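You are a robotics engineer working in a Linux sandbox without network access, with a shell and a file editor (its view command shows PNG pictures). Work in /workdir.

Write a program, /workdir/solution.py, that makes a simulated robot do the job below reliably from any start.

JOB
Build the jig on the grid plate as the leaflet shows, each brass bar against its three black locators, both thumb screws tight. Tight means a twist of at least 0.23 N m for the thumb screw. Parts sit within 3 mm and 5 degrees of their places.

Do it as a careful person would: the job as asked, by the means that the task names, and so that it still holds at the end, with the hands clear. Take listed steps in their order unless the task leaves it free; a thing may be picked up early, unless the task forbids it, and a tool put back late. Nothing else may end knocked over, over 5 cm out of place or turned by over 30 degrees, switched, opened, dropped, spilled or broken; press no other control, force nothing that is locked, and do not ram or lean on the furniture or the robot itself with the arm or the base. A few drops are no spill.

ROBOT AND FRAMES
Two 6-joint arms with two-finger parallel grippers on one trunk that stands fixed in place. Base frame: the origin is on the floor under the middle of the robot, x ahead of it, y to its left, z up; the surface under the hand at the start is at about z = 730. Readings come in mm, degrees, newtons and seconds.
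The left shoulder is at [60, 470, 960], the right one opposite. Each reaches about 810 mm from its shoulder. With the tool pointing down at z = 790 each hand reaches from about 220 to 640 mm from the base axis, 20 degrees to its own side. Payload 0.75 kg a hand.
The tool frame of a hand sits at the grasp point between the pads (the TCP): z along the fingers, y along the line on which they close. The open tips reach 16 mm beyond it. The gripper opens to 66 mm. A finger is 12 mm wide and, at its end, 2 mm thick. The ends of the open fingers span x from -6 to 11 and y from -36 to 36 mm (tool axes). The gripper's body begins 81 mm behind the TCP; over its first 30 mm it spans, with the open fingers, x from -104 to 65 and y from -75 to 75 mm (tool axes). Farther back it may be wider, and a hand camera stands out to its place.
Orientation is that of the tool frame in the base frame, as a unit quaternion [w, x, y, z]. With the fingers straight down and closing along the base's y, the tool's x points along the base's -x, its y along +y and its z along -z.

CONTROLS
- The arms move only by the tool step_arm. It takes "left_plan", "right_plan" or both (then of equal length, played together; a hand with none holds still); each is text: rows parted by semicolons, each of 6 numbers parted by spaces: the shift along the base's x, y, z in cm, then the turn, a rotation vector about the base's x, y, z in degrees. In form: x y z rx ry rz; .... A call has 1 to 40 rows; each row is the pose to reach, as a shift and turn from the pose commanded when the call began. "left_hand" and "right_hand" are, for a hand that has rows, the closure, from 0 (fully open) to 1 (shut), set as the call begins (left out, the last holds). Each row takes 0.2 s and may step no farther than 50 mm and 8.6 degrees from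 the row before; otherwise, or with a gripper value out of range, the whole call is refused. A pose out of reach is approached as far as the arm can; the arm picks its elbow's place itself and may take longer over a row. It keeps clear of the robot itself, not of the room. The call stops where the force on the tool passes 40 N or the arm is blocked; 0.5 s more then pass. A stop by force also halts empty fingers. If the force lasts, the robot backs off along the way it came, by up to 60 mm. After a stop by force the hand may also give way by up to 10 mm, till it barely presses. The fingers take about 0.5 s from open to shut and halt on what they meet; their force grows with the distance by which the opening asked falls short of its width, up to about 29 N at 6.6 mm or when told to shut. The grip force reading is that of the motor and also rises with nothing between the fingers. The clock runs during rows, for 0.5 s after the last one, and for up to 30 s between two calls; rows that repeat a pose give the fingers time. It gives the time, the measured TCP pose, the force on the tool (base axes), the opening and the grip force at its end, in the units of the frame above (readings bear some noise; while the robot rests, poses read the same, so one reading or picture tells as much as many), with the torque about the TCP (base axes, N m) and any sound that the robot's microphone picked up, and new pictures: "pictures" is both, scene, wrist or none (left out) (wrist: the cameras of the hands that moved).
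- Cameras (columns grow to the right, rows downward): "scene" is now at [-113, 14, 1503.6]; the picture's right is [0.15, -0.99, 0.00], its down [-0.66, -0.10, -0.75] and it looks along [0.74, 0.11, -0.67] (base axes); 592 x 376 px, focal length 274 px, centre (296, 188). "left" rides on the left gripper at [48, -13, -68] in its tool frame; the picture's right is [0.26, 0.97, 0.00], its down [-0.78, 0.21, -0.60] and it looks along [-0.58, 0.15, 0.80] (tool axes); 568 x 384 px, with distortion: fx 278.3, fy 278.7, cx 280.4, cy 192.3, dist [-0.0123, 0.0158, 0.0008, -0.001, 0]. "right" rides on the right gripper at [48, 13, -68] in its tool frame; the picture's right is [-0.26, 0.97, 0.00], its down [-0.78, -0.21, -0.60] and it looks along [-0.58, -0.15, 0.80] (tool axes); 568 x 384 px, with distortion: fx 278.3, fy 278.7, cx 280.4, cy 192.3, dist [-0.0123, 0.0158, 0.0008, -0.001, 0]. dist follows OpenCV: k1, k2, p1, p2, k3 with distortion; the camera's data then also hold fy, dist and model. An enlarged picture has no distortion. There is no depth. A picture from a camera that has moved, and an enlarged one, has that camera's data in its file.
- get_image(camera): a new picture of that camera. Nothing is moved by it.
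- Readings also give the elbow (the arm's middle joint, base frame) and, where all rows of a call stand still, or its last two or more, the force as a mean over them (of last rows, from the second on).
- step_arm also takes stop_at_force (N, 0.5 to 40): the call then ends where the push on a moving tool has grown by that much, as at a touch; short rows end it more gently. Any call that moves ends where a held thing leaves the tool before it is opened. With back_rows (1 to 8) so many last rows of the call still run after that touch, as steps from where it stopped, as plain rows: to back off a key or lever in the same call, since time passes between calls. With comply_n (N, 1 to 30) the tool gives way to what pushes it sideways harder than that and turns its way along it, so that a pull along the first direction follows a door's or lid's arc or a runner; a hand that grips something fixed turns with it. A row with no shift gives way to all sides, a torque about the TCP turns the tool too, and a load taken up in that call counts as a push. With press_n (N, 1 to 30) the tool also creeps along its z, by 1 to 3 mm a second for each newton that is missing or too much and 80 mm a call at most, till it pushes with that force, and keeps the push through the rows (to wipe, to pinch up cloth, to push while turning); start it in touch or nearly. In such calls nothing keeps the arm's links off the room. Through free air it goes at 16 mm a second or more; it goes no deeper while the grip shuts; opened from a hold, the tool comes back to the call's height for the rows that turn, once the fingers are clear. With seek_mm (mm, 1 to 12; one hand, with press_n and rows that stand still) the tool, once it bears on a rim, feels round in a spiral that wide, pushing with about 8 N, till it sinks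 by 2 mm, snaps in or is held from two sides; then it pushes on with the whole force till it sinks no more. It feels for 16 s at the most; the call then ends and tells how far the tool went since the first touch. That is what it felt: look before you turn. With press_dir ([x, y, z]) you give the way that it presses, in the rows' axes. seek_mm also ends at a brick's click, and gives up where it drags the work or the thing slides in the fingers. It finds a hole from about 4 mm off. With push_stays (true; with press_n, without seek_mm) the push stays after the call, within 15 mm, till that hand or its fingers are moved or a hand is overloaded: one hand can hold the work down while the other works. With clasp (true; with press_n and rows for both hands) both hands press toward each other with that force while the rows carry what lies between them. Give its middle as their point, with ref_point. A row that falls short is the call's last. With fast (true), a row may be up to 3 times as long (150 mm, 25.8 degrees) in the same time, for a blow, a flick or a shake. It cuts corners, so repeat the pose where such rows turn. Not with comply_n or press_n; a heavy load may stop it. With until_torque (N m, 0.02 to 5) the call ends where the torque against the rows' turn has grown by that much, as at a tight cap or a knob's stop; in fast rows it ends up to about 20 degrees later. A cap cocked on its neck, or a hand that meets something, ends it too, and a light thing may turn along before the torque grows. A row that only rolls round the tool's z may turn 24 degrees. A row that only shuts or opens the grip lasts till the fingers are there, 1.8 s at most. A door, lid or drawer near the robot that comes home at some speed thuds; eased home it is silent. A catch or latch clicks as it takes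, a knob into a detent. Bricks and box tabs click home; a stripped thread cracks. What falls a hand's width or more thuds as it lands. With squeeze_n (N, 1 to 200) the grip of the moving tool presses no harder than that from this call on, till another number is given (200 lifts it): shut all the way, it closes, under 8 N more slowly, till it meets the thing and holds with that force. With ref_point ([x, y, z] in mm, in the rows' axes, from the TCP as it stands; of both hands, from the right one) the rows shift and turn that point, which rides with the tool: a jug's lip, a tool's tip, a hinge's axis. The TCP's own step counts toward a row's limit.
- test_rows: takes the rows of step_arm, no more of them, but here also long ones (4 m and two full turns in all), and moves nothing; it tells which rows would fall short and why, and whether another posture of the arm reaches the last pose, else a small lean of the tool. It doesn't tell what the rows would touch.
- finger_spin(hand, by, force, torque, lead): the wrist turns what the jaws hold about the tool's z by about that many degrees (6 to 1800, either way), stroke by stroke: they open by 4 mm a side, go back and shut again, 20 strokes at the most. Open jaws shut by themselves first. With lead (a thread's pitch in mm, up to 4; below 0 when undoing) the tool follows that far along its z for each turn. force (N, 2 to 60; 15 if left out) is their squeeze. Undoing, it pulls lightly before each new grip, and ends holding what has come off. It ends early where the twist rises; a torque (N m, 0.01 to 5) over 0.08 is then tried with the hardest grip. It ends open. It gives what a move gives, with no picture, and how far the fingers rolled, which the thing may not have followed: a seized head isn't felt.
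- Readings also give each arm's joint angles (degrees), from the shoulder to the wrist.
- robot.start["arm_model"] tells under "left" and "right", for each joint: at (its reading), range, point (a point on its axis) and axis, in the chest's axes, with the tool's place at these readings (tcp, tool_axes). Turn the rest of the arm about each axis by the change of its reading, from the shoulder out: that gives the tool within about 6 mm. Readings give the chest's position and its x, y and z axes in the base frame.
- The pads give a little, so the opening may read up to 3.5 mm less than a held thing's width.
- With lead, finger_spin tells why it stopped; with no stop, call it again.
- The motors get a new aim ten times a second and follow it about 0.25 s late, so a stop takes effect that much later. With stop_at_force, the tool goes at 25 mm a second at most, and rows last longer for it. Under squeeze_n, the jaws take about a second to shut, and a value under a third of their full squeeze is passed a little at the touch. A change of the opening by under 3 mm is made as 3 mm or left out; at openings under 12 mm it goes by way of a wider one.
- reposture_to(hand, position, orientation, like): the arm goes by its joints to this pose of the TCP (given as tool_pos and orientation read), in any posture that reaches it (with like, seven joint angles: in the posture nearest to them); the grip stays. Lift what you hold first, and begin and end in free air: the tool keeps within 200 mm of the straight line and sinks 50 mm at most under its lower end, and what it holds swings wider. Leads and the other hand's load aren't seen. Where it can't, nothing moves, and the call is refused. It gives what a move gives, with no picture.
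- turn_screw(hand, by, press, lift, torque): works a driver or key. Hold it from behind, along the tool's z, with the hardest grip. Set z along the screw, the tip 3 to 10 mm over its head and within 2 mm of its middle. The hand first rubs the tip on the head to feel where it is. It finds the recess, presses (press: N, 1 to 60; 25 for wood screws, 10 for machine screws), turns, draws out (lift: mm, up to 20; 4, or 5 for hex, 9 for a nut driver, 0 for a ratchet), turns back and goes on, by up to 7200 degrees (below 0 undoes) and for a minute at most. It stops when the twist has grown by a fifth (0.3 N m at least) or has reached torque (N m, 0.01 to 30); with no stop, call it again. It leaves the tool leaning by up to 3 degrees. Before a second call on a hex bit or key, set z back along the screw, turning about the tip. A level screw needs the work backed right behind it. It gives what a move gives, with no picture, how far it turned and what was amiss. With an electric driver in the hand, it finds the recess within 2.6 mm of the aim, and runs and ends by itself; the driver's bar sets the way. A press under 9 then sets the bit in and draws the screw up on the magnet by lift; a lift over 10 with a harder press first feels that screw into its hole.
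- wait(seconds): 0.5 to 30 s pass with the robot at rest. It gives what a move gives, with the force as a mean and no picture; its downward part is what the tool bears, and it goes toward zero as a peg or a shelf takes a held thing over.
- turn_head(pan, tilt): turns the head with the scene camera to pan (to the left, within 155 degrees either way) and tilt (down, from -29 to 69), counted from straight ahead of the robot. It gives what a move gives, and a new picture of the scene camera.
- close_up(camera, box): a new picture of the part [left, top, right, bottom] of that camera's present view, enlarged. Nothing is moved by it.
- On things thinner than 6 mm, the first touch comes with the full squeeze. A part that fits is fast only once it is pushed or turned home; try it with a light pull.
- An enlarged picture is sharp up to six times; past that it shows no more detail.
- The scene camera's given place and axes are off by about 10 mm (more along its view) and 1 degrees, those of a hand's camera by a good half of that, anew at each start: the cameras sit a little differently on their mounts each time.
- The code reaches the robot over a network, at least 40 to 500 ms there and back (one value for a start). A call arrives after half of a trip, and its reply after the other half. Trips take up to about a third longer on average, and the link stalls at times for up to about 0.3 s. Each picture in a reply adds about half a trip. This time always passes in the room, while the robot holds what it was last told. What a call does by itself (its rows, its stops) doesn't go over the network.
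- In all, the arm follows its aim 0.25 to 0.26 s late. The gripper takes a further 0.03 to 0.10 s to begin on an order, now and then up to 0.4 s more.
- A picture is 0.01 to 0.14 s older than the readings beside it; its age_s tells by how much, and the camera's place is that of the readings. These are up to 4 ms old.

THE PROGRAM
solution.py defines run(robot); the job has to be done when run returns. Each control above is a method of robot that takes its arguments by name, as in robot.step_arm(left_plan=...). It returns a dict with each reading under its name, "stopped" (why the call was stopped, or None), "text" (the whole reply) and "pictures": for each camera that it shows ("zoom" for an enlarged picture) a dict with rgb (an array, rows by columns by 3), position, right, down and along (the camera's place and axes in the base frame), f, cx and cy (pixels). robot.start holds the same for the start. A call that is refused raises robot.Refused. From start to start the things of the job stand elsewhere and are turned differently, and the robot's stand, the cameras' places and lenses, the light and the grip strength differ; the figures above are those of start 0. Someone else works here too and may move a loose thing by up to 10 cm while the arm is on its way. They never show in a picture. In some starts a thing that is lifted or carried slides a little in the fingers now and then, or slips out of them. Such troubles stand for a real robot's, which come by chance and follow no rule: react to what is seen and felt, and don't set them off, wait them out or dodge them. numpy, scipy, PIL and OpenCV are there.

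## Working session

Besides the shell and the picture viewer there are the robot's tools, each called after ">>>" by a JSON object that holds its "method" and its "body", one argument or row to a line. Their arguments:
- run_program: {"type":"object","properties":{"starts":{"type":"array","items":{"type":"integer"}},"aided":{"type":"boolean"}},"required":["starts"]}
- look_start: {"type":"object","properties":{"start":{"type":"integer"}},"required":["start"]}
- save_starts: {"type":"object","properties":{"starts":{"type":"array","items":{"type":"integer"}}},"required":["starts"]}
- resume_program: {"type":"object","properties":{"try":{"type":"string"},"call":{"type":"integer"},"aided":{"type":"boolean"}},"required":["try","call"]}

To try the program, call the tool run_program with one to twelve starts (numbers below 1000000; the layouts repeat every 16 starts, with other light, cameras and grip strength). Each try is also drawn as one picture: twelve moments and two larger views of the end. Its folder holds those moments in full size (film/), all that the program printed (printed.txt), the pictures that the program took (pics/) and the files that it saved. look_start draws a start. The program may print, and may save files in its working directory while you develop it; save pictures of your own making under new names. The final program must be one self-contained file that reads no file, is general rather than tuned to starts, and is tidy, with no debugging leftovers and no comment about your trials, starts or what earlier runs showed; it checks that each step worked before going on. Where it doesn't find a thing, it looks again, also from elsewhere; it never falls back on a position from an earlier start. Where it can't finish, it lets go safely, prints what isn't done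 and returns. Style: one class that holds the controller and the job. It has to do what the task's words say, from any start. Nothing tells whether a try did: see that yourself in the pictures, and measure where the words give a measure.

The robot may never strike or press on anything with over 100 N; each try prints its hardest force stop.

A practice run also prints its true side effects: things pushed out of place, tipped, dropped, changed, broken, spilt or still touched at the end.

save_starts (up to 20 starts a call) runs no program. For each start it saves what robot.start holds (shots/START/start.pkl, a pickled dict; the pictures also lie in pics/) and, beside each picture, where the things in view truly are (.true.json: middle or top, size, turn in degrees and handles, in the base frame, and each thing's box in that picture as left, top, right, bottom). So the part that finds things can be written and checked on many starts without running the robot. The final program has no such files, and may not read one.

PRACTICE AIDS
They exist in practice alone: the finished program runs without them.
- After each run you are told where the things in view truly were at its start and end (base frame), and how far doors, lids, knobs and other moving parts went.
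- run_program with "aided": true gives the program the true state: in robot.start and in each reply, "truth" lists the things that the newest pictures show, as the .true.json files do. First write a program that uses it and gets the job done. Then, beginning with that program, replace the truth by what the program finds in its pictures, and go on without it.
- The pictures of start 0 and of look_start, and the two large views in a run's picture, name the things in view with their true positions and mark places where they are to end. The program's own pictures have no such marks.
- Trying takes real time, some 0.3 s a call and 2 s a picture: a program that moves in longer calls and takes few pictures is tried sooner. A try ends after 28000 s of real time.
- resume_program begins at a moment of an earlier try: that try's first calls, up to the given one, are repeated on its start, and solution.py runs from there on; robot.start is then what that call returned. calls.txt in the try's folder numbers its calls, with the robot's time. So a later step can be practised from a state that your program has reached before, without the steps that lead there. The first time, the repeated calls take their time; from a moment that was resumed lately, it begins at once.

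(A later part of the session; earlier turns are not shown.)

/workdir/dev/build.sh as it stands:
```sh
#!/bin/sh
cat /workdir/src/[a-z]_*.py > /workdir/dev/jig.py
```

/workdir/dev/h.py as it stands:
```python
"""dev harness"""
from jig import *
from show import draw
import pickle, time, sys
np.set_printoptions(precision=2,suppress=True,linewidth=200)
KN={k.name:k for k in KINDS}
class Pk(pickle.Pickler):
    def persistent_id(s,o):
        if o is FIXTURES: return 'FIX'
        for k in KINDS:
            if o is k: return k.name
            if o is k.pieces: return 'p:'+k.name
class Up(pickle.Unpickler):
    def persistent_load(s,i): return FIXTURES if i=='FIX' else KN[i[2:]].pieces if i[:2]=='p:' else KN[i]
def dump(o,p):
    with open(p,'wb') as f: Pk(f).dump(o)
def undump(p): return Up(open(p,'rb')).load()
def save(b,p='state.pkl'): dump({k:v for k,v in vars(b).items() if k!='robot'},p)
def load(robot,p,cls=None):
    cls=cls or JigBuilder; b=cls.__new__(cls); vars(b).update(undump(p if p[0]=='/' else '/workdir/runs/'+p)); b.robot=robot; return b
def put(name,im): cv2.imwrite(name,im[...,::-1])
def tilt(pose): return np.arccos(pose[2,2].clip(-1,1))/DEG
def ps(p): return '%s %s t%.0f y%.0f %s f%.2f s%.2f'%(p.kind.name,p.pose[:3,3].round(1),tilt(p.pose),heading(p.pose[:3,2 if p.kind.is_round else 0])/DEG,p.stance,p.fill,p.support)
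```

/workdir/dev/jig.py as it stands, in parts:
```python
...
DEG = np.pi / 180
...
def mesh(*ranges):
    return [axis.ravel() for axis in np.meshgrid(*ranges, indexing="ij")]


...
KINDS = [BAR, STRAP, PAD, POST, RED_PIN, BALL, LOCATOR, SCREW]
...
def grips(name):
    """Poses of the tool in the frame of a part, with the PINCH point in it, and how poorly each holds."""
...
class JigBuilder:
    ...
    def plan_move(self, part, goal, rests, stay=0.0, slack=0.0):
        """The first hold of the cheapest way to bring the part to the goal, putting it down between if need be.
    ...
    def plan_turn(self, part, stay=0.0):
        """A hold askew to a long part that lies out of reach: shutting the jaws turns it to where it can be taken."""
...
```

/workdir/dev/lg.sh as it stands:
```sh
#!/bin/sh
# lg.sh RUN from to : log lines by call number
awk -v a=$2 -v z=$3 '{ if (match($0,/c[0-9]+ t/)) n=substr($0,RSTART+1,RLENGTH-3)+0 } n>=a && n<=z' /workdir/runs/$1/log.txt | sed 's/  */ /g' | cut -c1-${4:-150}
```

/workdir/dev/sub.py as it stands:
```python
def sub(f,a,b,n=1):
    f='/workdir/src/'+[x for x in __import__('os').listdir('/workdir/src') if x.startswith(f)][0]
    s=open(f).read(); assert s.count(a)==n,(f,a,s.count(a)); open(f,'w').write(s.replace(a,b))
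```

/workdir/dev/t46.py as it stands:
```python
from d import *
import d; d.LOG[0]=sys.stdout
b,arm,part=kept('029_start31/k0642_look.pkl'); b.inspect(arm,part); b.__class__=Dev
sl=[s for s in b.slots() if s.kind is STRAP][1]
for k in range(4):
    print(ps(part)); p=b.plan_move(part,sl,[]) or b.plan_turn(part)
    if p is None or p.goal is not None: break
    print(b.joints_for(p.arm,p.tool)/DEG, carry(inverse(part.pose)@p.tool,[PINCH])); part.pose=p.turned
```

```bash
cd /workdir/dev; export OMP_NUM_THREADS=1; cat > e1.py <<'E'
from sub import sub
sub('e','''        tilt, place, height = mesh(np.arange(-55, 56, 5) * DEG, np.arange(-24, 25, 4), kind.high - np.arange(0, 7, 2))
''','''        tilt, place, height = mesh(np.arange(-55, 56, 5) * DEG, np.arange(-32, 33, 4), kind.high - np.arange(0, 7, 2))
''')
sub('e','''    usable = share > 0.4
''','''    usable = (share > 0.4) & (cost < 9)
''')
sub('n','''    def plan_turn(self, part, stay=0.0):''','''    def plan_turn(self, part, stay=0.0, slack=0.0):''')
sub('n','''        for angle, place in zip(*mesh(np.outer([-1, 1], [15, 25, 33, 40, 45, 50, 55]).ravel() * DEG, [-24, -12, 0, 12, 24])):
''','''        angles = np.outer([-1, 1], [15, 25, 33, 40, 45, 50, 55]).ravel() * DEG
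        for angle, place in zip(*mesh(angles, np.intersect1d(places, [-32, -24, -12, 0, 12, 24, 32]))):
''')
sub('n','''turned, holds[central], obstacles, stay)''','''turned, holds[central], obstacles, stay, slack)''')
sub('o','''                    or self.plan_move(part, slot, rests, stay, slack=1.5))''','''                    or self.plan_move(part, slot, rests, stay, slack=1.5) or self.plan_turn(part, stay, slack=1.5))''')
E
python e1.py; sh build.sh; python t46.py; python - <<'E'
from h import *
for k in KINDS: p,c=grips(k.name); print(k.name,len(c),c.max().round(1))
E
sh lg.sh 029_start29 368 400 120| grep -v in_place;sh lg.sh 029_start29 440 470 120;  sh lg.sh 029_start29 485 520 120
```

```text
strap [ 180.7 -322.9  -20. ] t0 y121 level f0.81 s0.86
   plan None 0.1s
   turn right c8.1 tilt55 az-9 by50
[ 24.23  68.61  49.07 -69.13  31.74  85.33] [[23.99 -0.   12.  ]]
strap [ 192.1 -306.1  -20. ] t0 y171 level f0.81 s0.86
   plan right c7.5 tilt50 az-9 op42 direct 0.1s
brass bar 1196 9.0
strap 1564 5.2
pad 518 4.8
heel post 670 5.2
red pin 670 5.7
datum ball 594 4.9
locator 670 5.2
thumb screw 442 4.9
c371 t749 survey 5.3s 20
c371 t749 FILL brass bar (-4.0 60.0 12.0)
 plan left c0.4 tilt35 az19 op50 direct 0.3s
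 c372 t760 look brass bar [ 85.5 223.9 -20. ] t0 y20 level f0.91 s0.87 d (0.4 -0.8 -0.3) 0.5s
 plan left c1.4 tilt40 az20 op50 direct 0.3s
c377 t769 FAILED the fingers did not get round the brass bar
c386 t776 survey 5.3s 20
c386 t776 FILL brass bar (-4.0 60.0 12.0)
 c386 t776 seek brass bar (85.1 224.8 -11.8)
 c387 t787 look brass bar [ 85.2 223.8 -20. ] t0 y20 level f0.83 s0.67 d (0.0 -0.0 0.0) 0.7s
 plan left c0.4 tilt35 az20 op50 direct 0.3s
 c388 t793 look brass bar [ 85.5 223.9 -20.1] t0 y20 level f0.91 s0.87 d (0.3 0.2 -0.1) 0.6s
 plan left c1.3 tilt40 az20 op50 direct 0.3s
 c395 t806 hand s0.63 w31.6 (0.9 -0.2 -0.5) 0.3deg
 c396 t809 hand s0.60 w31.6 (-0.0 0.0 -0.1) 0.2deg
 c441 t905 hand s0.58 w23.6 (2.2 -1.3 -0.5) 0.3deg
 c442 t908 hand s0.55 w23.6 (0.0 -0.1 0.0) 0.1deg
 c448 t918 look strap [ 3.7 87.8 28. ] t0 y88 level f0.78 s0.80 d (1.2 -1.3 -3.5) 0.5s
c448 t918 FAILED the strap does not sit in its place
 in_place True brass bar [-3.8 59.6 12. ] t0 y0 level f0.86 s0.81
 in_place True brass bar [ -3.8 -59.7 12. ] t0 y0 level f0.74 s0.73
c457 t926 survey 4.2s 20
c457 t926 FILL strap (0.0 90.0 28.0)
 c457 t926 seek strap (3.0 89.3 34.0)
 c459 t943 look strap [ 3.6 89.3 28. ] t0 y88 level f0.86 s0.83 d (-0.3 -11.4 -0.0) 0.6s
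 plan left c0.1 tilt40 az-91 op42 direct 0.3s
 c460 t948 look strap [ 3.8 88.1 28. ] t0 y89 level f0.62 s0.78 d (0.2 -1.2 -0.0) 0.4s
 plan left c0.7 tilt45 az-91 op42 direct 0.2s
 c467 t961 hand s0.54 w23.6 (-0.7 -0.7 -0.1) 0.3deg
 c468 t962 hand s0.55 w23.6 (-0.0 -0.0 0.0) 0.1deg
 c486 t997 hand s0.48 w23.4 (0.2 -0.9 -2.0) 3.2deg
 c487 t1000 hand s0.40 w23.4 (-0.0 0.6 1.0) 1.5deg
 c495 t1014 look strap [ 1.7 -88.4 28. ] t0 y91 level f0.73 s0.65 d (0.4 0.7 -0.4) 0.5s
 in_place True strap [ 0.5 91.6 28. ] t0 y91 level f0.68 s0.79
 in_place False strap [ 1.4 -87.7 28. ] t0 y91 level f0.73 s0.65
c502 t1018 survey 4.4s 20
 in_place True brass bar [-3.8 59.5 12. ] t0 y0 level f0.86 s0.81
c502 t1018 FILL strap (0.0 -90.0 28.0)
 c502 t1018 seek strap (1.4 -87.7 34.1)
 c503 t1029 look strap [ 1.3 -87.6 28. ] t0 y91 level f0.78 s0.72 d (-0.2 8.1 -0.0) 0.5s
 plan right c1.0 tilt45 az91 op42 direct 0.2s
 c505 t1040 look strap [ 1.9 -88.3 28. ] t0 y91 level f0.66 s0.76 d (0.6 -0.7 -0.0) 0.5s
 plan right c1.6 tilt50 az91 op42 direct 0.2s
 c511 t1051 hand s0.43 w23.6 (1.6 -0.6 -1.7) 3.2deg
 c512 t1054 hand s0.46 w23.6 (0.1 1.2 -0.2) 1.4deg
 c520 t1067 look strap [ 1.3 -88.3 28. ] t0 y90 level f0.77 s0.76 d (0.4 0.2 0.0) 0.6s
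 in_place True strap [ 0.5 91.6 28. ] t0 y91 level f0.68 s0.79
 in_place True strap [ 0.8 -88.3 28. ] t0 y90 level f0.77 s0.76
```

```bash
cd /workdir; ls; ls dev src; wc -l src/* dev/jig.py; cat solution.py; cat dev/build.sh; cat dev/d.py; ls runs | tail -20
```

```text
dev
pics
runs
shots
solution.py
src
start0
dev:
E.pkl
V5.pkl
__pycache__
a1
a2
b1
b2
build.sh
c1
c2
cal0.pkl
cal5.pkl
cal7.pkl
d.py
e1.py
fit1.py
fit2.py
fr.py
fr2.py
fr3.py
geo.py
h.py
jig.py
kin.py
km.py
lg.sh
meas.py
mont.py
o1
o2
plot.py
scenes.pkl
scenes.py
show.py
sub.py
t1.py
t10.py
t11.py
t12.py
t13.py
t14.py
t15.py
t16.py
t17.py
t18.py
t19.py
t2.py
t20.py
t21.py
t22.py
t23.py
t24.py
t3.py
t31.py
t33.py
t34.py
t35.py
t37.py
t38.py
t39.py
t4.py
t40.py
t41.py
t42.py
t43.py
t44.py
t45.py
t46.py
t5.py
t6.py
t6b.py
t7.py
t8.py
t9.py
top.py
vis0.py

src:
a_geometry.py
b_shapes.py
c_vision.py
d_finder.py
e_grips.py
f_job.py
m_control.py
n_plan.py
o_actions.py
q_main.py
   154 src/a_geometry.py
   168 src/b_shapes.py
   244 src/c_vision.py
   213 src/d_finder.py
    56 src/e_grips.py
    15 src/f_job.py
   274 src/m_control.py
   139 src/n_plan.py
   307 src/o_actions.py
   165 src/q_main.py
  1735 dev/jig.py
  3470 total
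import sys; sys.path.insert(0,'/workdir/dev')
from d import *
def run(robot): full(robot)
#!/bin/sh
cat /workdir/src/[a-z]_*.py > /workdir/dev/jig.py
"""logging subclass"""
from h import *
import jig, traceback
class Counter:
    def __init__(s,r,n=0): s.r=r; s.n=n; s.start=r.start; s.Refused=r.Refused
    def __getattr__(s,k):
        f=getattr(s.r,k)
        def g(**kw):
            s.n+=1; return f(**kw)
        return g
LOG=[None]
def log(*a):
    if LOG[0] is None: LOG[0]=open('log.txt','w')
    print(*a,file=LOG[0],flush=True)
def v3(v): return '(%s)'%' '.join('%.1f'%x for x in v)
def jpg(name,im): cv2.imwrite(name+'.jpg',im[...,::-1],[1,88])
class Enough(Exception): pass
ROWS=open('rows.txt','w') if __import__('os').path.basename(sys.argv[0])[:1]!='t' else None
class Dev(JigBuilder):
    verbose=False; limit=2000; most=11
    def tag(s): return 'c%d t%.0f'%(s.robot.n,s.reply['clock'])
    def force(s,a): return v3(s.reply[a.name+'_contact_force'])
    def look_at(s,arm,part,view):
        s.keep('look',arm,part)
        t=time.process_time(); new=super().look_at(arm,part,view)
        log('  ',s.tag(),'look',ps(new),'d',v3(new.pose[:3,3]-part.pose[:3,3]),'%.1fs'%(time.process_time()-t))
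        jpg('k%04d_look'%s.robot.n,draw(view,[new])); return new
    def look_in_hand(s,arm,view):
        s.keep('hand',arm,arm.held); e=arm.held.in_hand; sup=super().look_in_hand(arm,view); t=twist_to(s.tool(arm)@arm.held.in_hand,s.tool(arm)@e)
        k=arm.held.kind; ax=2 if k.is_round else 0
        log('  ',s.tag(),'hand s%.2f'%sup,'w%.1f'%arm.opening,v3(t[:3]),'%.1fdeg'%(np.arccos(min(1,e[:3,ax]@arm.held.in_hand[:3,ax]))/DEG))
        jpg('k%04d_hand'%s.robot.n,draw(view,[Record(kind=k,pose=s.held_pose(arm))])); return sup
    def plan_move(s,part,goal,*a,**k):
        t=time.process_time(); p=super().plan_move(part,goal,*a,**k)
        log('   plan',p and '%s c%.1f tilt%.0f az%.0f op%.0f %s'%(p.arm.name,p.cost,180-tilt(p.tool),heading(p.tool[:3,2])/DEG,p.opening,'direct' if p.goal is goal else 'via '+v3(p.goal.pose[:3,3])+p.goal.stance),'%.1fs'%(time.process_time()-t)); return p
    def plan_turn(s,part,*a):
        p=super().plan_turn(part,*a); log('   turn',p and '%s c%.1f tilt%.0f az%.0f by%.0f'%(p.arm.name,p.cost,180-tilt(p.tool),heading(p.tool[:3,2])/DEG,twist_to(p.turned,part.pose)[5]/DEG)); return p
    def head_offset(s,arm,slot):
        try: o=super().head_offset(arm,slot)
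        finally: jpg('k%04d_head'%s.robot.n,draw(s.hand_view(arm),[slot.part],1))
        log('  ',s.tag(),'head',v3(o)); return o
    def stroke(s,arm,tools,opening,**k):
        t=s.reply['clock']; r=super().stroke(arm,tools,opening,**k); m=twist_to(s.tool(arm),tools[-1])
        if 'pictures' not in k: log('     ',s.tag(),'stroke n%d'%len(tools),'%.1fs'%(s.reply['clock']-t),'Tz',r,'g',s.reply[arm.name+'_gripper_force'],'F',s.force(arm),'miss',v3(m[:3]),'%.1fdeg'%(m[5]/DEG))
        return r
    def send(s,arm,aims,*a,**k):
        if s.reply['clock']>s.limit or sum(x.failures for x in s.slots())>s.most: raise Enough()
        t=s.reply['clock']
        try: r=super().send(arm,aims,*a,**k)
        except Failed as e: log('     ',s.tag(),'STOP',str(e)[:90]); raise
        print(s.robot.n,len(aims),'%.1f'%(s.reply['clock']-t),file=ROWS)
        if not r: log('     ',s.tag(),'REACH')
        return r
    def in_place(s,slot,view):
        r=super().in_place(slot,view)
        if not r or not slot.kind.is_round: log('      in_place',r,ps(slot.part))
        return r
    def enter(s,arm,pose,mouth):
        n=s.robot.n; super().enter(arm,pose,mouth); log('  ',s.tag(),'entered after',s.robot.n-n)
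    def calibrate(s,a):
        super().calibrate(a); log(s.tag(),'calibrated',a.name,len(a.sightings),a.errors.round(1))
    def glide(s,arm,*goals,**k):
        r=super().glide(arm,*goals,**k)
        if s.verbose:
            m=twist_to(s.tool(arm),goals[-1]); log('     ',s.tag(),'glide miss',v3(m[:3]),v3(m[3:]/DEG),'F',s.force(arm),'part',v3(s.held_pose(arm)[:3,3]) if arm.held else '')
        return r
    def survey(s):
        t=time.process_time(); views=[]; old=[Record(**vars(p)) for p in s.parts]; orig=s.scene_view
        s.scene_view=lambda r:(views.append(orig(r)),views[-1])[1]
        s.keep('survey',None,None)
        try: super().survey()
        finally: del s.scene_view
        log(s.tag(),'survey %.1fs'%(time.process_time()-t),len(s.parts))
        for p in s.parts:
            if all(sl.part is not p for sl in s.slots()) and not any(o.kind is p.kind and lies_at(o,p.pose,2,.1) for o in old): log('     ',ps(p))
        jpg('k%04d_survey'%s.robot.n,draw(views[-1],s.parts,1)); v=views[-1]
        dump(Record(rgb=v.rgb.astype(np.float16),f=v.f,centre=v.centre,pose=v.pose),'v%04d.pkl'%s.robot.n)
        for sl in s.slots():
            if sl.part and not sl.kind.is_round and s.covered(sl): s.in_place(sl,v)
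    def fill(s,slot):
        s.save(); log(s.tag(),'FILL',slot.kind.name,v3(slot.pose[:3,3]))
        try: return super().fill(slot)
        except Failed as e: log(s.tag(),'FAILED',e); raise
        except Enough: raise
        except Exception as e: log(s.tag(),'FAILED CRASH',traceback.format_exc()); raise
    def seek(s,kind,near,bearing):
        log('  ',s.tag(),'seek',kind.name,v3(near)); return super().seek(kind,near,bearing)
    def keep(s,what,arm,part):
        dump(({k:v for k,v in vars(s).items() if k not in('robot','view','scene','get_ready','save','scene_view','send','head_offset')},arm,part),'k%04d_%s.pkl'%(s.robot.n,what))
    def save(s):
        dump({k:v for k,v in vars(s).items() if k not in('robot','view','send','head_offset')},'s%d.pkl'%s.robot.n)
def resume(robot,run,n,cls=Dev,f=None):
    b=load(Counter(robot,n),'%s/%s'%(run,f or 's%d.pkl'%n),cls)
    if not hasattr(b,'steps'): b.steps=leaflet_steps()
    return b
def kept(p):
    d,arm,part=undump('/workdir/runs/'+p); b=JigBuilder.__new__(JigBuilder); vars(b).update(d); return b,arm,part
def full(robot):
    b=Dev(Counter(robot))
    try: b.do_job()
    except Enough: print('ENOUGH')
    finally: fin(b)
def fin(b):
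    b.save(); log(b.tag(),'END'); ROWS.flush(); print(b.tag(),'filled',sum(s.done for s in b.slots()),'failures',sum(s.failures for s in b.slots()))
def go_on(robot,run,n):
    b=resume(robot,run,n); b.get_ready=lambda:None; b.save=lambda:dump({k:v for k,v in vars(b).items() if k not in('robot','view','get_ready','save','keep','survey')},'s%d.pkl'%b.robot.n)
    try: b.do_job()
    except Enough: print('ENOUGH')
    finally: fin(b)
022_start5
023_start5
024_start5
025_start5
026_start0
026_start10
026_start3
026_start5
027_start1
027_start15
027_start4
027_start9
028_start2
028_start6
028_start7
028_start8
029_start25
029_start29
029_start30
029_start31
```

```bash
cd /workdir; cat src/a_geometry.py src/b_shapes.py src/e_grips.py src/f_job.py
```

```text
"""Builds the two-station jig on the grid plate.

Lengths are in mm, angles in radians. The world frame is the plate's: origin in the middle of its
top, x away from the red stripe, y to the left. Poses are 4 x 4 matrices.
"""
from functools import cache
from operator import itemgetter
from types import SimpleNamespace as Record

import cv2
import numpy as np
from scipy.ndimage import gaussian_filter1d
from scipy.optimize import least_squares
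from scipy.sparse.csgraph import dijkstra
from scipy.spatial import ConvexHull, cKDTree
from scipy.spatial.transform import Rotation

DEG = np.pi / 180
X, Y, Z = np.eye(3)


# ---------------------------------------------------------------- poses

def spin(axis, angle):
    """Rotation matrices about a coordinate axis (0, 1 or 2)."""
    matrix = np.zeros(np.shape(angle) + (3, 3))
    i, j = (axis + 1) % 3, (axis + 2) % 3
    matrix[..., axis, axis] = 1
    matrix[..., i, i] = matrix[..., j, j] = np.cos(angle)
    matrix[..., j, i] = np.sin(angle)
    matrix[..., i, j] = -np.sin(angle)
    return matrix


def frame(rotation=np.eye(3), origin=(0, 0, 0)):
    pose = np.zeros(np.broadcast_shapes(np.shape(rotation)[:-2], np.shape(origin)[:-1]) + (4, 4))
    pose[..., :3, :3], pose[..., :3, 3], pose[..., 3, 3] = rotation, origin, 1
    return pose


def inverse(pose):
    back = np.swapaxes(pose[..., :3, :3], -1, -2)
    return frame(back, -(back @ pose[..., :3, 3:])[..., 0])


def carry(pose, points):
    """Points (n x 3) taken along by a pose, or by each of many poses."""
    return np.asarray(points) @ np.swapaxes(pose[..., :3, :3], -1, -2) + pose[..., None, :3, 3]


def shifted(pose, offset):
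    return frame(pose[..., :3, :3], pose[..., :3, 3] + offset)


def nudged(pose, twist):
    """The pose shifted by twist[:3] and turned about its own origin by twist[3:]."""
    return frame(Rotation.from_rotvec(twist[3:]).as_matrix() @ pose[:3, :3], pose[:3, 3] + twist[:3])


def twist_to(goal, pose):
    turn = Rotation.from_matrix(goal[:3, :3] @ pose[:3, :3].T).as_rotvec()
    return np.r_[goal[:3, 3] - pose[:3, 3], turn]


def length(vector):
    return np.linalg.norm(vector, axis=-1)


def unit(vector):
    return vector / (length(vector)[..., None] + 1e-12)


def heading(vector):
    return np.arctan2(vector[..., 1], vector[..., 0])


def wrap(angle, period=2 * np.pi):
    return (angle + period / 2) % period - period / 2


def ramp(value, low, high):
    return np.clip((value - low) / (high - low), 0, 1)


def pointing(position, azimuth, tilt):
    """Tool pose with level jaws, the fingers leaning by tilt from straight down toward azimuth."""
    return frame(spin(2, azimuth) @ spin(1, np.pi - tilt), position)


def mesh(*ranges):
    return [axis.ravel() for axis in np.meshgrid(*ranges, indexing="ij")]


# ---------------------------------------------------------------- the arms

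UPPER_ARM, FOREARM, HAND = np.array([59.55, 0, 300]), 300.0, 199.7
ELBOW_STRAIGHT = np.arctan2(UPPER_ARM[0], UPPER_ARM[2])
JOINT_LOW = np.array([-120, -98, 21, -174, 6, -174]) * DEG
JOINT_HIGH = np.array([120, 71, 150, 174, 122, 174]) * DEG
READ_JOINTS = [0, 1, 3, 4, 5, 6]


def links(sign, q):
    """Turn of the shoulder, upper arm, forearm, rolled forearm and hand."""
    q = np.moveaxis(q, -1, 0)
    waist = spin(2, sign * q[0])
    forearm = waist @ spin(1, q[1] + q[2] - np.pi / 2)
    rolled = forearm @ spin(0, sign * q[3])
    hand = rolled @ spin(1, q[4]) @ spin(0, sign * q[5]) @ spin(1, np.pi / 2)
    return waist, waist @ spin(1, q[1]), forearm, rolled, hand


def forward(sign, q):
    """Tool pose relative to the shoulder; sign is -1 for the left arm and 1 for the right."""
    _, upper, forearm, _, hand = links(sign, q)
    return frame(hand, upper @ UPPER_ARM + forearm[..., 0] * FOREARM + hand[..., 2] * HAND)


def jacobian(sign, q):
    waist, upper, forearm, rolled, hand = links(sign, q)
    axes = np.array([sign * Z, waist[:, 1], waist[:, 1], sign * forearm[:, 0], rolled[:, 1], sign * hand[:, 2]])
    from_wrist = hand[:, 2] * HAND
    from_elbow = from_wrist + forearm[:, 0] * FOREARM
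    levers = [from_elbow + upper @ UPPER_ARM] * 2 + [from_elbow] + [from_wrist] * 3
    return np.vstack([np.cross(axes, levers).T, axes.T])


def backward(sign, pose):
    """Joint angles for tool poses relative to the shoulder, with the elbow up and the wrist pitch positive."""
    wrist = pose[..., :3, 3] - HAND * pose[..., :3, 2]
    upper = length(UPPER_ARM)
    bend = np.arccos(np.clip((length(wrist) ** 2 - upper ** 2 - FOREARM ** 2) / (2 * upper * FOREARM), -1, 1))
    slope = np.arctan2(length(wrist[..., :2]), wrist[..., 2])
    lift = slope - np.arctan2(FOREARM * np.sin(bend), upper + FOREARM * np.cos(bend)) - ELBOW_STRAIGHT
    elbow = bend + ELBOW_STRAIGHT
    rest = (spin(1, np.pi / 2 - lift - elbow) @ spin(2, -heading(wrist)) @ pose[..., :3, :3]
            @ spin(1, -np.pi / 2))
    roll = np.arctan2(rest[..., 1, 0], -rest[..., 2, 0])
    pitch = np.arccos(np.clip(rest[..., 0, 0], -1, 1))
    turn = np.arctan2(rest[..., 0, 1], rest[..., 0, 2])
    return np.stack([sign * heading(wrist), lift, elbow, sign * roll, pitch, sign * turn], -1)


def sag_and_friction(sign, q):
    """How far each joint's aim must lead it: against gravity, and against friction on top of that."""
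    _, upper, forearm, _, hand = links(sign, q)
    out = spin(2, sign * q[0])[:, 0] / 1000
    levers = np.array([upper @ UPPER_ARM, forearm[:, 0] * FOREARM, hand[:, 2] * HAND]) @ out
    on_shoulder, on_elbow = levers @ [1, 0.55, 0.15], levers @ [0, 1, 0.3]
    on_wrist = jacobian(sign, q)[2, 3:5] / 1000
    sag = [0, -0.055 - 3.217 * on_shoulder, 0.087 - 2.16 * on_elbow, 4 * on_wrist[0], 1.6 * on_wrist[1], 0]
    friction = [0.31, 0.155 + 1.6 * abs(on_shoulder), 0.43, 0.22, 0.08, 0.4]
    return np.array(sag) * DEG, np.array(friction) * DEG


# ---------------------------------------------------------------- shapes

def solid(points, colour, rough=None, skin=None):
    """A convex piece: its corners, bounding planes, points spread over its surface and a ball round it."""
    points = np.array(points, float)
    planes = np.unique(ConvexHull(points if rough is None else rough).equations.round(4) + 0.0, axis=0)
    middle = (points.min(0) + points.max(0)) / 2
    return Record(points=points, planes=planes, colour=colour, skin=skin, middle=middle,
                  radius=length(points - middle).max(), hides=True)


def rings(profile, count):
    angle = np.arange(count) * 2 * np.pi / count
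    return np.vstack([np.c_[r * np.cos(angle), r * np.sin(angle), np.full(count, z)] for z, r in profile])


def spread(low, high, pitch):
    return np.linspace(low, high, 2 + int(abs(high - low) / pitch))


def cylinder(diameter, low, high, colour, foot=0.3, top=1.2):
    r = diameter / 2
    skin = np.vstack([rings([(z, r) for z in spread(low, high, 6)], 14), rings([(low, r / 2), (high, r / 2)], 5)])
    return solid(rings([(low, r - foot), (low + foot, r), (high - top, r), (high, r - top)], 48), colour,
                 rings([(low, r), (high, r)], 18), skin)


def sphere(diameter, height, colour):
    def points(count):
        angle = np.linspace(0.15, np.pi - 0.15, count // 2)
        return rings(np.c_[height + np.cos(angle) * diameter / 2, np.sin(angle) * diameter / 2], count)
    return solid(points(32), colour, points(12), points(10))


def shell(x, y, z, pitch):
    """Points on the faces of a box."""
    points = np.transpose(mesh(*(spread(*span, pitch) for span in (x, y, z))))
    return points[((points == points.min(0)) | (points == points.max(0))).any(1)]


def box(x, y, z, colour, pitch=None):
    return solid(np.transpose(mesh(x, y, z)), colour, skin=pitch and shell(x, y, z, pitch))


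def peg(diameter, height, colour, *extra):
    return [cylinder(diameter, 0, height, colour), cylinder(9.8, -PIN, 0.4, "steel", 1.0, 0.1), *extra]


def part_kind(name, count, pieces, width, is_round=True):
    """A kind of part. The jaws take its first piece, of that width; the ends of that piece are drawn too."""
    body, skin = pieces[0], np.vstack([piece.skin for piece in pieces])
    low, high = body.skin[:, 2].min(), body.skin[:, 2].max()
    ends = [body.points[abs(body.points[:, 2] - end) < 1.6] for end in (low, high)]
    ends = [Record(points=end, colour=body.colour, hides=False) for end in ends]
    volumes = [ConvexHull(piece.points).volume for piece in pieces]
    return Record(name=name, count=count, pieces=pieces, drawn=pieces + ends, width=width, is_round=is_round,
                  skin=skin, low=low, high=high, foot=skin[:, 2].min(), middle=body.middle, colour=body.colour,
                  radius=length(skin - body.middle).max(), hover=max(40, 25 - skin[:, 2].min()),
                  balance=np.average([piece.middle for piece in pieces], 0, volumes))


PIN = 12.0
STRAP_CORNERS = [(x * end, y, z) for end in (-1, 1) for y in (-12, 12) for x, z in ((40, 0), (40, 7.5), (30, 12))]
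BAR = part_kind("brass bar", 2, [box((-50, 50), (-16, 16), (0, 16), "brass", 7)], 32, False)
STRAP = part_kind("strap", 2, [solid(STRAP_CORNERS, "orange", skin=shell((-40, 40), (-12, 12), (0, 12), 7))],
                  24, False)
STRAP.drawn += [Record(points=rings([(z, 4.5)], 32), colour="hole", hides=False) for z in (0, 12)]
PAD = part_kind("pad", 4, peg(22, 12, "blue"), 22)
POST = part_kind("heel post", 2, peg(20, 28, "green"), 20)
RED_PIN = part_kind("red pin", 1, peg(18, 40, "red"), 18)
BALL = part_kind("datum ball", 1, peg(20, 14, "brass", cylinder(7.5, 13.6, 22, "steel", 0.1, 0.1),
                                      sphere(16, 28, "steel")), 20)
LOCATOR = part_kind("locator", 6, peg(28, 26, "black"), 28)
SCREW = part_kind("thumb screw", 2, [cylinder(30.2, 6, 20, "steel", 0.7, 1.5), cylinder(7.5, -46, 0.4, "steel", 0.8, 0.1),
                                     cylinder(16, 0, 6.4, "steel", 0.3, 0.1)], 30)
KINDS = [BAR, STRAP, PAD, POST, RED_PIN, BALL, LOCATOR, SCREW]

TABLE_TOP, BOARD_TOP, RACK_TOP, BLOCK_TOP = -32.0, -20.0, -6.0, 11.0
FIXTURES = [box((-400, 420), (-700, 700), (-90, TABLE_TOP), "table"),
            box((-99, 221), (-400, 400), (-60, BOARD_TOP), "wood"),
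            box((-85, 85), (-145, 145), (-60, 0), "grey"),
            box((228, 330), (-230, 230), (-60, 300), "leaflet")]
for _side in (-1, 1):
    FIXTURES += [box((-81, -41), (170 * _side, 390 * _side), (-60, RACK_TOP), "white"),
                 box((-19, 21), (170 * _side, 330 * _side), (-60, RACK_TOP), "white"),
                 box((-19, 21), (350 * _side, 390 * _side), (-60, BLOCK_TOP), "white"),
                 box((-93, -66), (126 * _side, 153 * _side), (-60, -12), "black"),
                 box((66, 93), (126 * _side, 153 * _side), (-60, -12), "black")]
STRIPE = box((-87, -72), (-112, 112), (-16, 1), "red")
PLATE_HOLES = np.transpose(mesh(np.arange(-2, 3) * 30.0, np.arange(-4, 5) * 30.0, [0]))
RACK_HOLES = np.array([(x, y * side, RACK_TOP) for side in (-1, 1) for x, count in ((-61, 4), (1, 3))
                       for y in 190 + 60 * np.arange(count)])
BLOCK_HOLES = np.array([(1, 370 * side, BLOCK_TOP) for side in (-1, 1)])
HOLES = np.vstack([PLATE_HOLES, RACK_HOLES])
RINGED_HOLES = {"blue": np.transpose(mesh([-30, 30], [-60, 60], [0])), "brass": np.transpose(mesh([0], [-90, 90], [0]))}
BORES = HOLES - 0.6 * Z  # where the holes look dark, below their chamfers
ORIGIN = np.eye(4)

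# Sections of a finger: z in the tool frame, its span along x, and along y from the jaw's place outward.
FINGER = [(16, (-1.7, 8.2), (0.1, 1.6)), (-12, (-11.6, 13.8), (2.9, 14.1)), (-30, (-18, 18), (4.7, 22)),
          (-81, (-32, 30), (4.7, 40))]
KNUCKLE = [(-27, (8, 24), (2, 30)), (-48, (8, 31), (2, 32))]


def finger_pieces(opening, sections=FINGER):
    return [solid([(x, side * (opening / 2 + y), z) for z, xs, ys in pair for x in xs for y in ys], "finger")
            for pair in zip(sections, sections[1:]) for side in (-1, 1)]


HAND_BODY = np.vstack([shell((-22, 22), (-75, 75), (-105, -81), 16), shell((-32, 32), (-40, 40), (-200, -81), 24),
                       shell((-104, -40), (-24, 24), (-145, -101), 16),
                       carry(frame(spin(1, -36 * DEG), (54, 0, -77)), shell((-12, 12), (-28, 28), (-13, 11), 10))])


def finger_points(opening):
    """Points on the faces of both fingers."""
    points = []
    for sections, pitch in ((FINGER[:2], 5), (FINGER[1:], 12), (KNUCKLE, 12)):
        table = np.array([(z, *xs, *ys) for z, xs, ys in sections])[::-1]
        for z in spread(table[0, 0], table[-1, 0], pitch):
            x0, x1, y0, y1 = (np.interp(z, table[:, 0], column) for column in table.T[1:])
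            points.append(np.transpose(mesh([x0, (x0 + x1) / 2, x1], [y0 + opening / 2, y1 + opening / 2], [z])))
    return np.vstack([np.vstack(points), np.vstack(points) * [1, -1, 1]])


def distance(points, bodies, far=30.0):
    """From each point to the nearest of the bodies (pieces and pose), at most far; below 0 inside."""
    flat = points.reshape(-1, 3)
    nearest, low, high = np.full(len(flat), far), flat.min(0) - far, flat.max(0) + far
    for pieces, pose in bodies:
        for piece in pieces:
            corners = carry(pose, piece.points)
            first, last = corners.min(0), corners.max(0)
            if (first < high).all() and (last > low).all():
                near = np.flatnonzero(flat[:, 2] < last[2] + far)
                for axis in (0, 1):
                    near = near[abs(2 * flat[near, axis] - first[axis] - last[axis]) < last[axis] - first[axis] + 2 * far]
                planes = piece.planes @ inverse(pose)
                gaps = (planes[:, :3] @ flat[near].T + planes[:, 3:]).max(0)
                nearest[near] = np.minimum(nearest[near], gaps)
    return nearest.reshape(points.shape[:-1])


def cast(eye, ways, pieces, pose, grow=0.0):
    """How far rays from the eye go till they meet a piece, which one (-1 for none) and its normal there."""
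    start, ways = (eye - pose[:3, 3]) @ pose[:3, :3], ways @ pose[:3, :3]
    depth, which, normals = np.full(len(ways), np.inf), np.full(len(ways), -1), np.zeros(ways.shape)
    for index, piece in enumerate(pieces):
        toward = piece.middle - start
        near = np.flatnonzero(toward @ toward - (ways @ toward) ** 2 < (piece.radius + 2 * grow + 0.1) ** 2)
        rate = piece.planes[:, :3] @ ways[near].T + 1e-12
        reach = (grow - piece.planes[:, :3] @ start - piece.planes[:, 3])[:, None] / rate
        entries = np.where(rate < 0, reach, 0)
        enter, leave = entries.max(0), np.where(rate > 0, reach, np.inf).min(0)
        hit = (enter < leave) & (enter < depth[near])
        depth[near[hit]], which[near[hit]] = enter[hit], index
        normals[near[hit]] = piece.planes[entries[:, hit].argmax(0), :3]
    return depth, which, normals @ pose[:3, :3].T


def hidden(eye, points, bodies, grow=0.0):
    """Which points the bodies, grown by some millimetres, hide from the eye."""
    covered, ways, span = np.zeros(len(points), bool), unit(points - eye), length(points - eye)
    for pieces, pose in bodies:
        covered |= cast(eye, ways, pieces, pose, grow)[0] < span - 0.7 - 2 * grow
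    return covered


# ---------------------------------------------------------------- holds

PINCH = np.array([3, 0, 9.0])


def spins(kind):
    """The turns about its own z that leave a part looking the same."""
    return frame(spin(2, np.arange(0, 360, 10 if kind.is_round else 180) * DEG))


@cache
def grips(name):
    """Poses of the tool in the frame of a part, with the PINCH point in it, and how poorly each holds."""
    kind = next(kind for kind in KINDS if kind.name == name)
    if kind.is_round:
        tilts = np.r_[np.arange(-170, -60, 10), np.arange(-60, 60, 5), np.arange(60, 181, 10)] * DEG
        tilt, place, back = mesh(tilts, np.arange(kind.high, kind.low - 1, -max(2, kind.high / 8)), [0, 2.5])
        tilt, place, back = (values[(back == 0) | (abs(np.sin(tilt)) > 0.5)] for values in (tilt, place, back))
        poses = pointing(np.outer(place, Z), 0, tilt) @ frame(origin=-PINCH - np.outer(back, Z))
        face = np.outer(np.arange(kind.low + 0.25, kind.high - 1, 0.5), Z)
        enough, cost = 26, 2.0 * (tilt < 0) * (tilt > -70 * DEG) + ((place - kind.middle[2]) / 20) ** 2 + 0.3 * back
    else:
        tilt, place, height = mesh(np.arange(-55, 56, 5) * DEG, np.arange(-32, 33, 4), kind.high - np.arange(0, 7, 2))
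        poses = pointing(np.outer(place, X) + np.outer(height, Z), 0, tilt) @ frame(origin=-PINCH)
        face = np.transpose(mesh(np.arange(-35, 36), [0], np.arange(0.5, kind.high)))
        enough, cost = 130, (place / (9 if kind is BAR else 20)) ** 2 + 1.0 * (tilt < 0)
    x, _, z = np.moveaxis(carry(inverse(poses), face), -1, 0)
    on_pad = (z < 16) & (z > -4) & (abs(x - 3) < 5 + 0.2 * (16 - z))
    share = np.minimum(on_pad.sum(1) / enough, 1)
    usable = (share > 0.4) & (cost < 9)
    return poses[usable], (cost + 6 * (1 - share) ** 2)[usable]


def lies_at(part, pose, within, angle):
    """Whether the part has that pose, or one that looks the same."""
    turn = pose[:3, :3].T @ part.pose[:3, :3]
    upright = turn[2, 2] > np.cos(angle)
    aligned = part.kind.is_round or abs(turn[0, 0]) > np.cos(angle)
    return upright and aligned and length(part.pose[:3, 3] - pose[:3, 3]) < within


def touching(kind, turn, spot):
    """The pose of a part, so turned, with its middle over the spot and its lowest point level with it."""
    return frame(turn, spot - turn @ kind.middle - ((kind.skin - kind.middle) @ turn[2]).min() * Z)


def resting_poses(kind, spot):
    """Ways to put a part down at a spot, each with the risk that it doesn't stay so."""
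    slope = (77 if kind is SCREW else 90) * DEG * kind.is_round
    turns = [(spin(2, yaw) @ spin(1, slope), "askew" if slope else "level", 1.0)
             for yaw in np.arange(0, 360 if kind.is_round else 180, 30) * DEG]
    if kind.is_round and kind is not SCREW:
        turns.append((np.eye(3), "level", 1.5))
    for turn, stance, risk in turns:
        yield Record(pose=touching(kind, turn, spot), stance=stance, risk=risk)

# ---------------------------------------------------------------- the leaflet

TIGHT = 0.23  # N m


def leaflet_steps():
    """The places of the parts, step by step; within a step, those farthest from the robot come first."""
    def slots(kind, x, y, z=0, yaw=0):
        return [Record(kind=kind, pose=frame(spin(2, yaw), (x, side * y, z)), part=None, done=False, failures=0,
                       stance="seated" if kind.is_round else "level") for side in ((1, -1) if y else (1,))]
    return [slots(PAD, 30, 60) + slots(PAD, -30, 60),
            slots(LOCATOR, 60, 60) + slots(LOCATOR, 30, 30) + slots(LOCATOR, -30, 30),
            slots(RED_PIN, 60, 0) + slots(BALL, -60, 0) + slots(POST, 0, 120),
            slots(BAR, -4, 60, 12), slots(STRAP, 0, 90, 28, np.pi / 2), slots(SCREW, 0, 90, 40)]
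```

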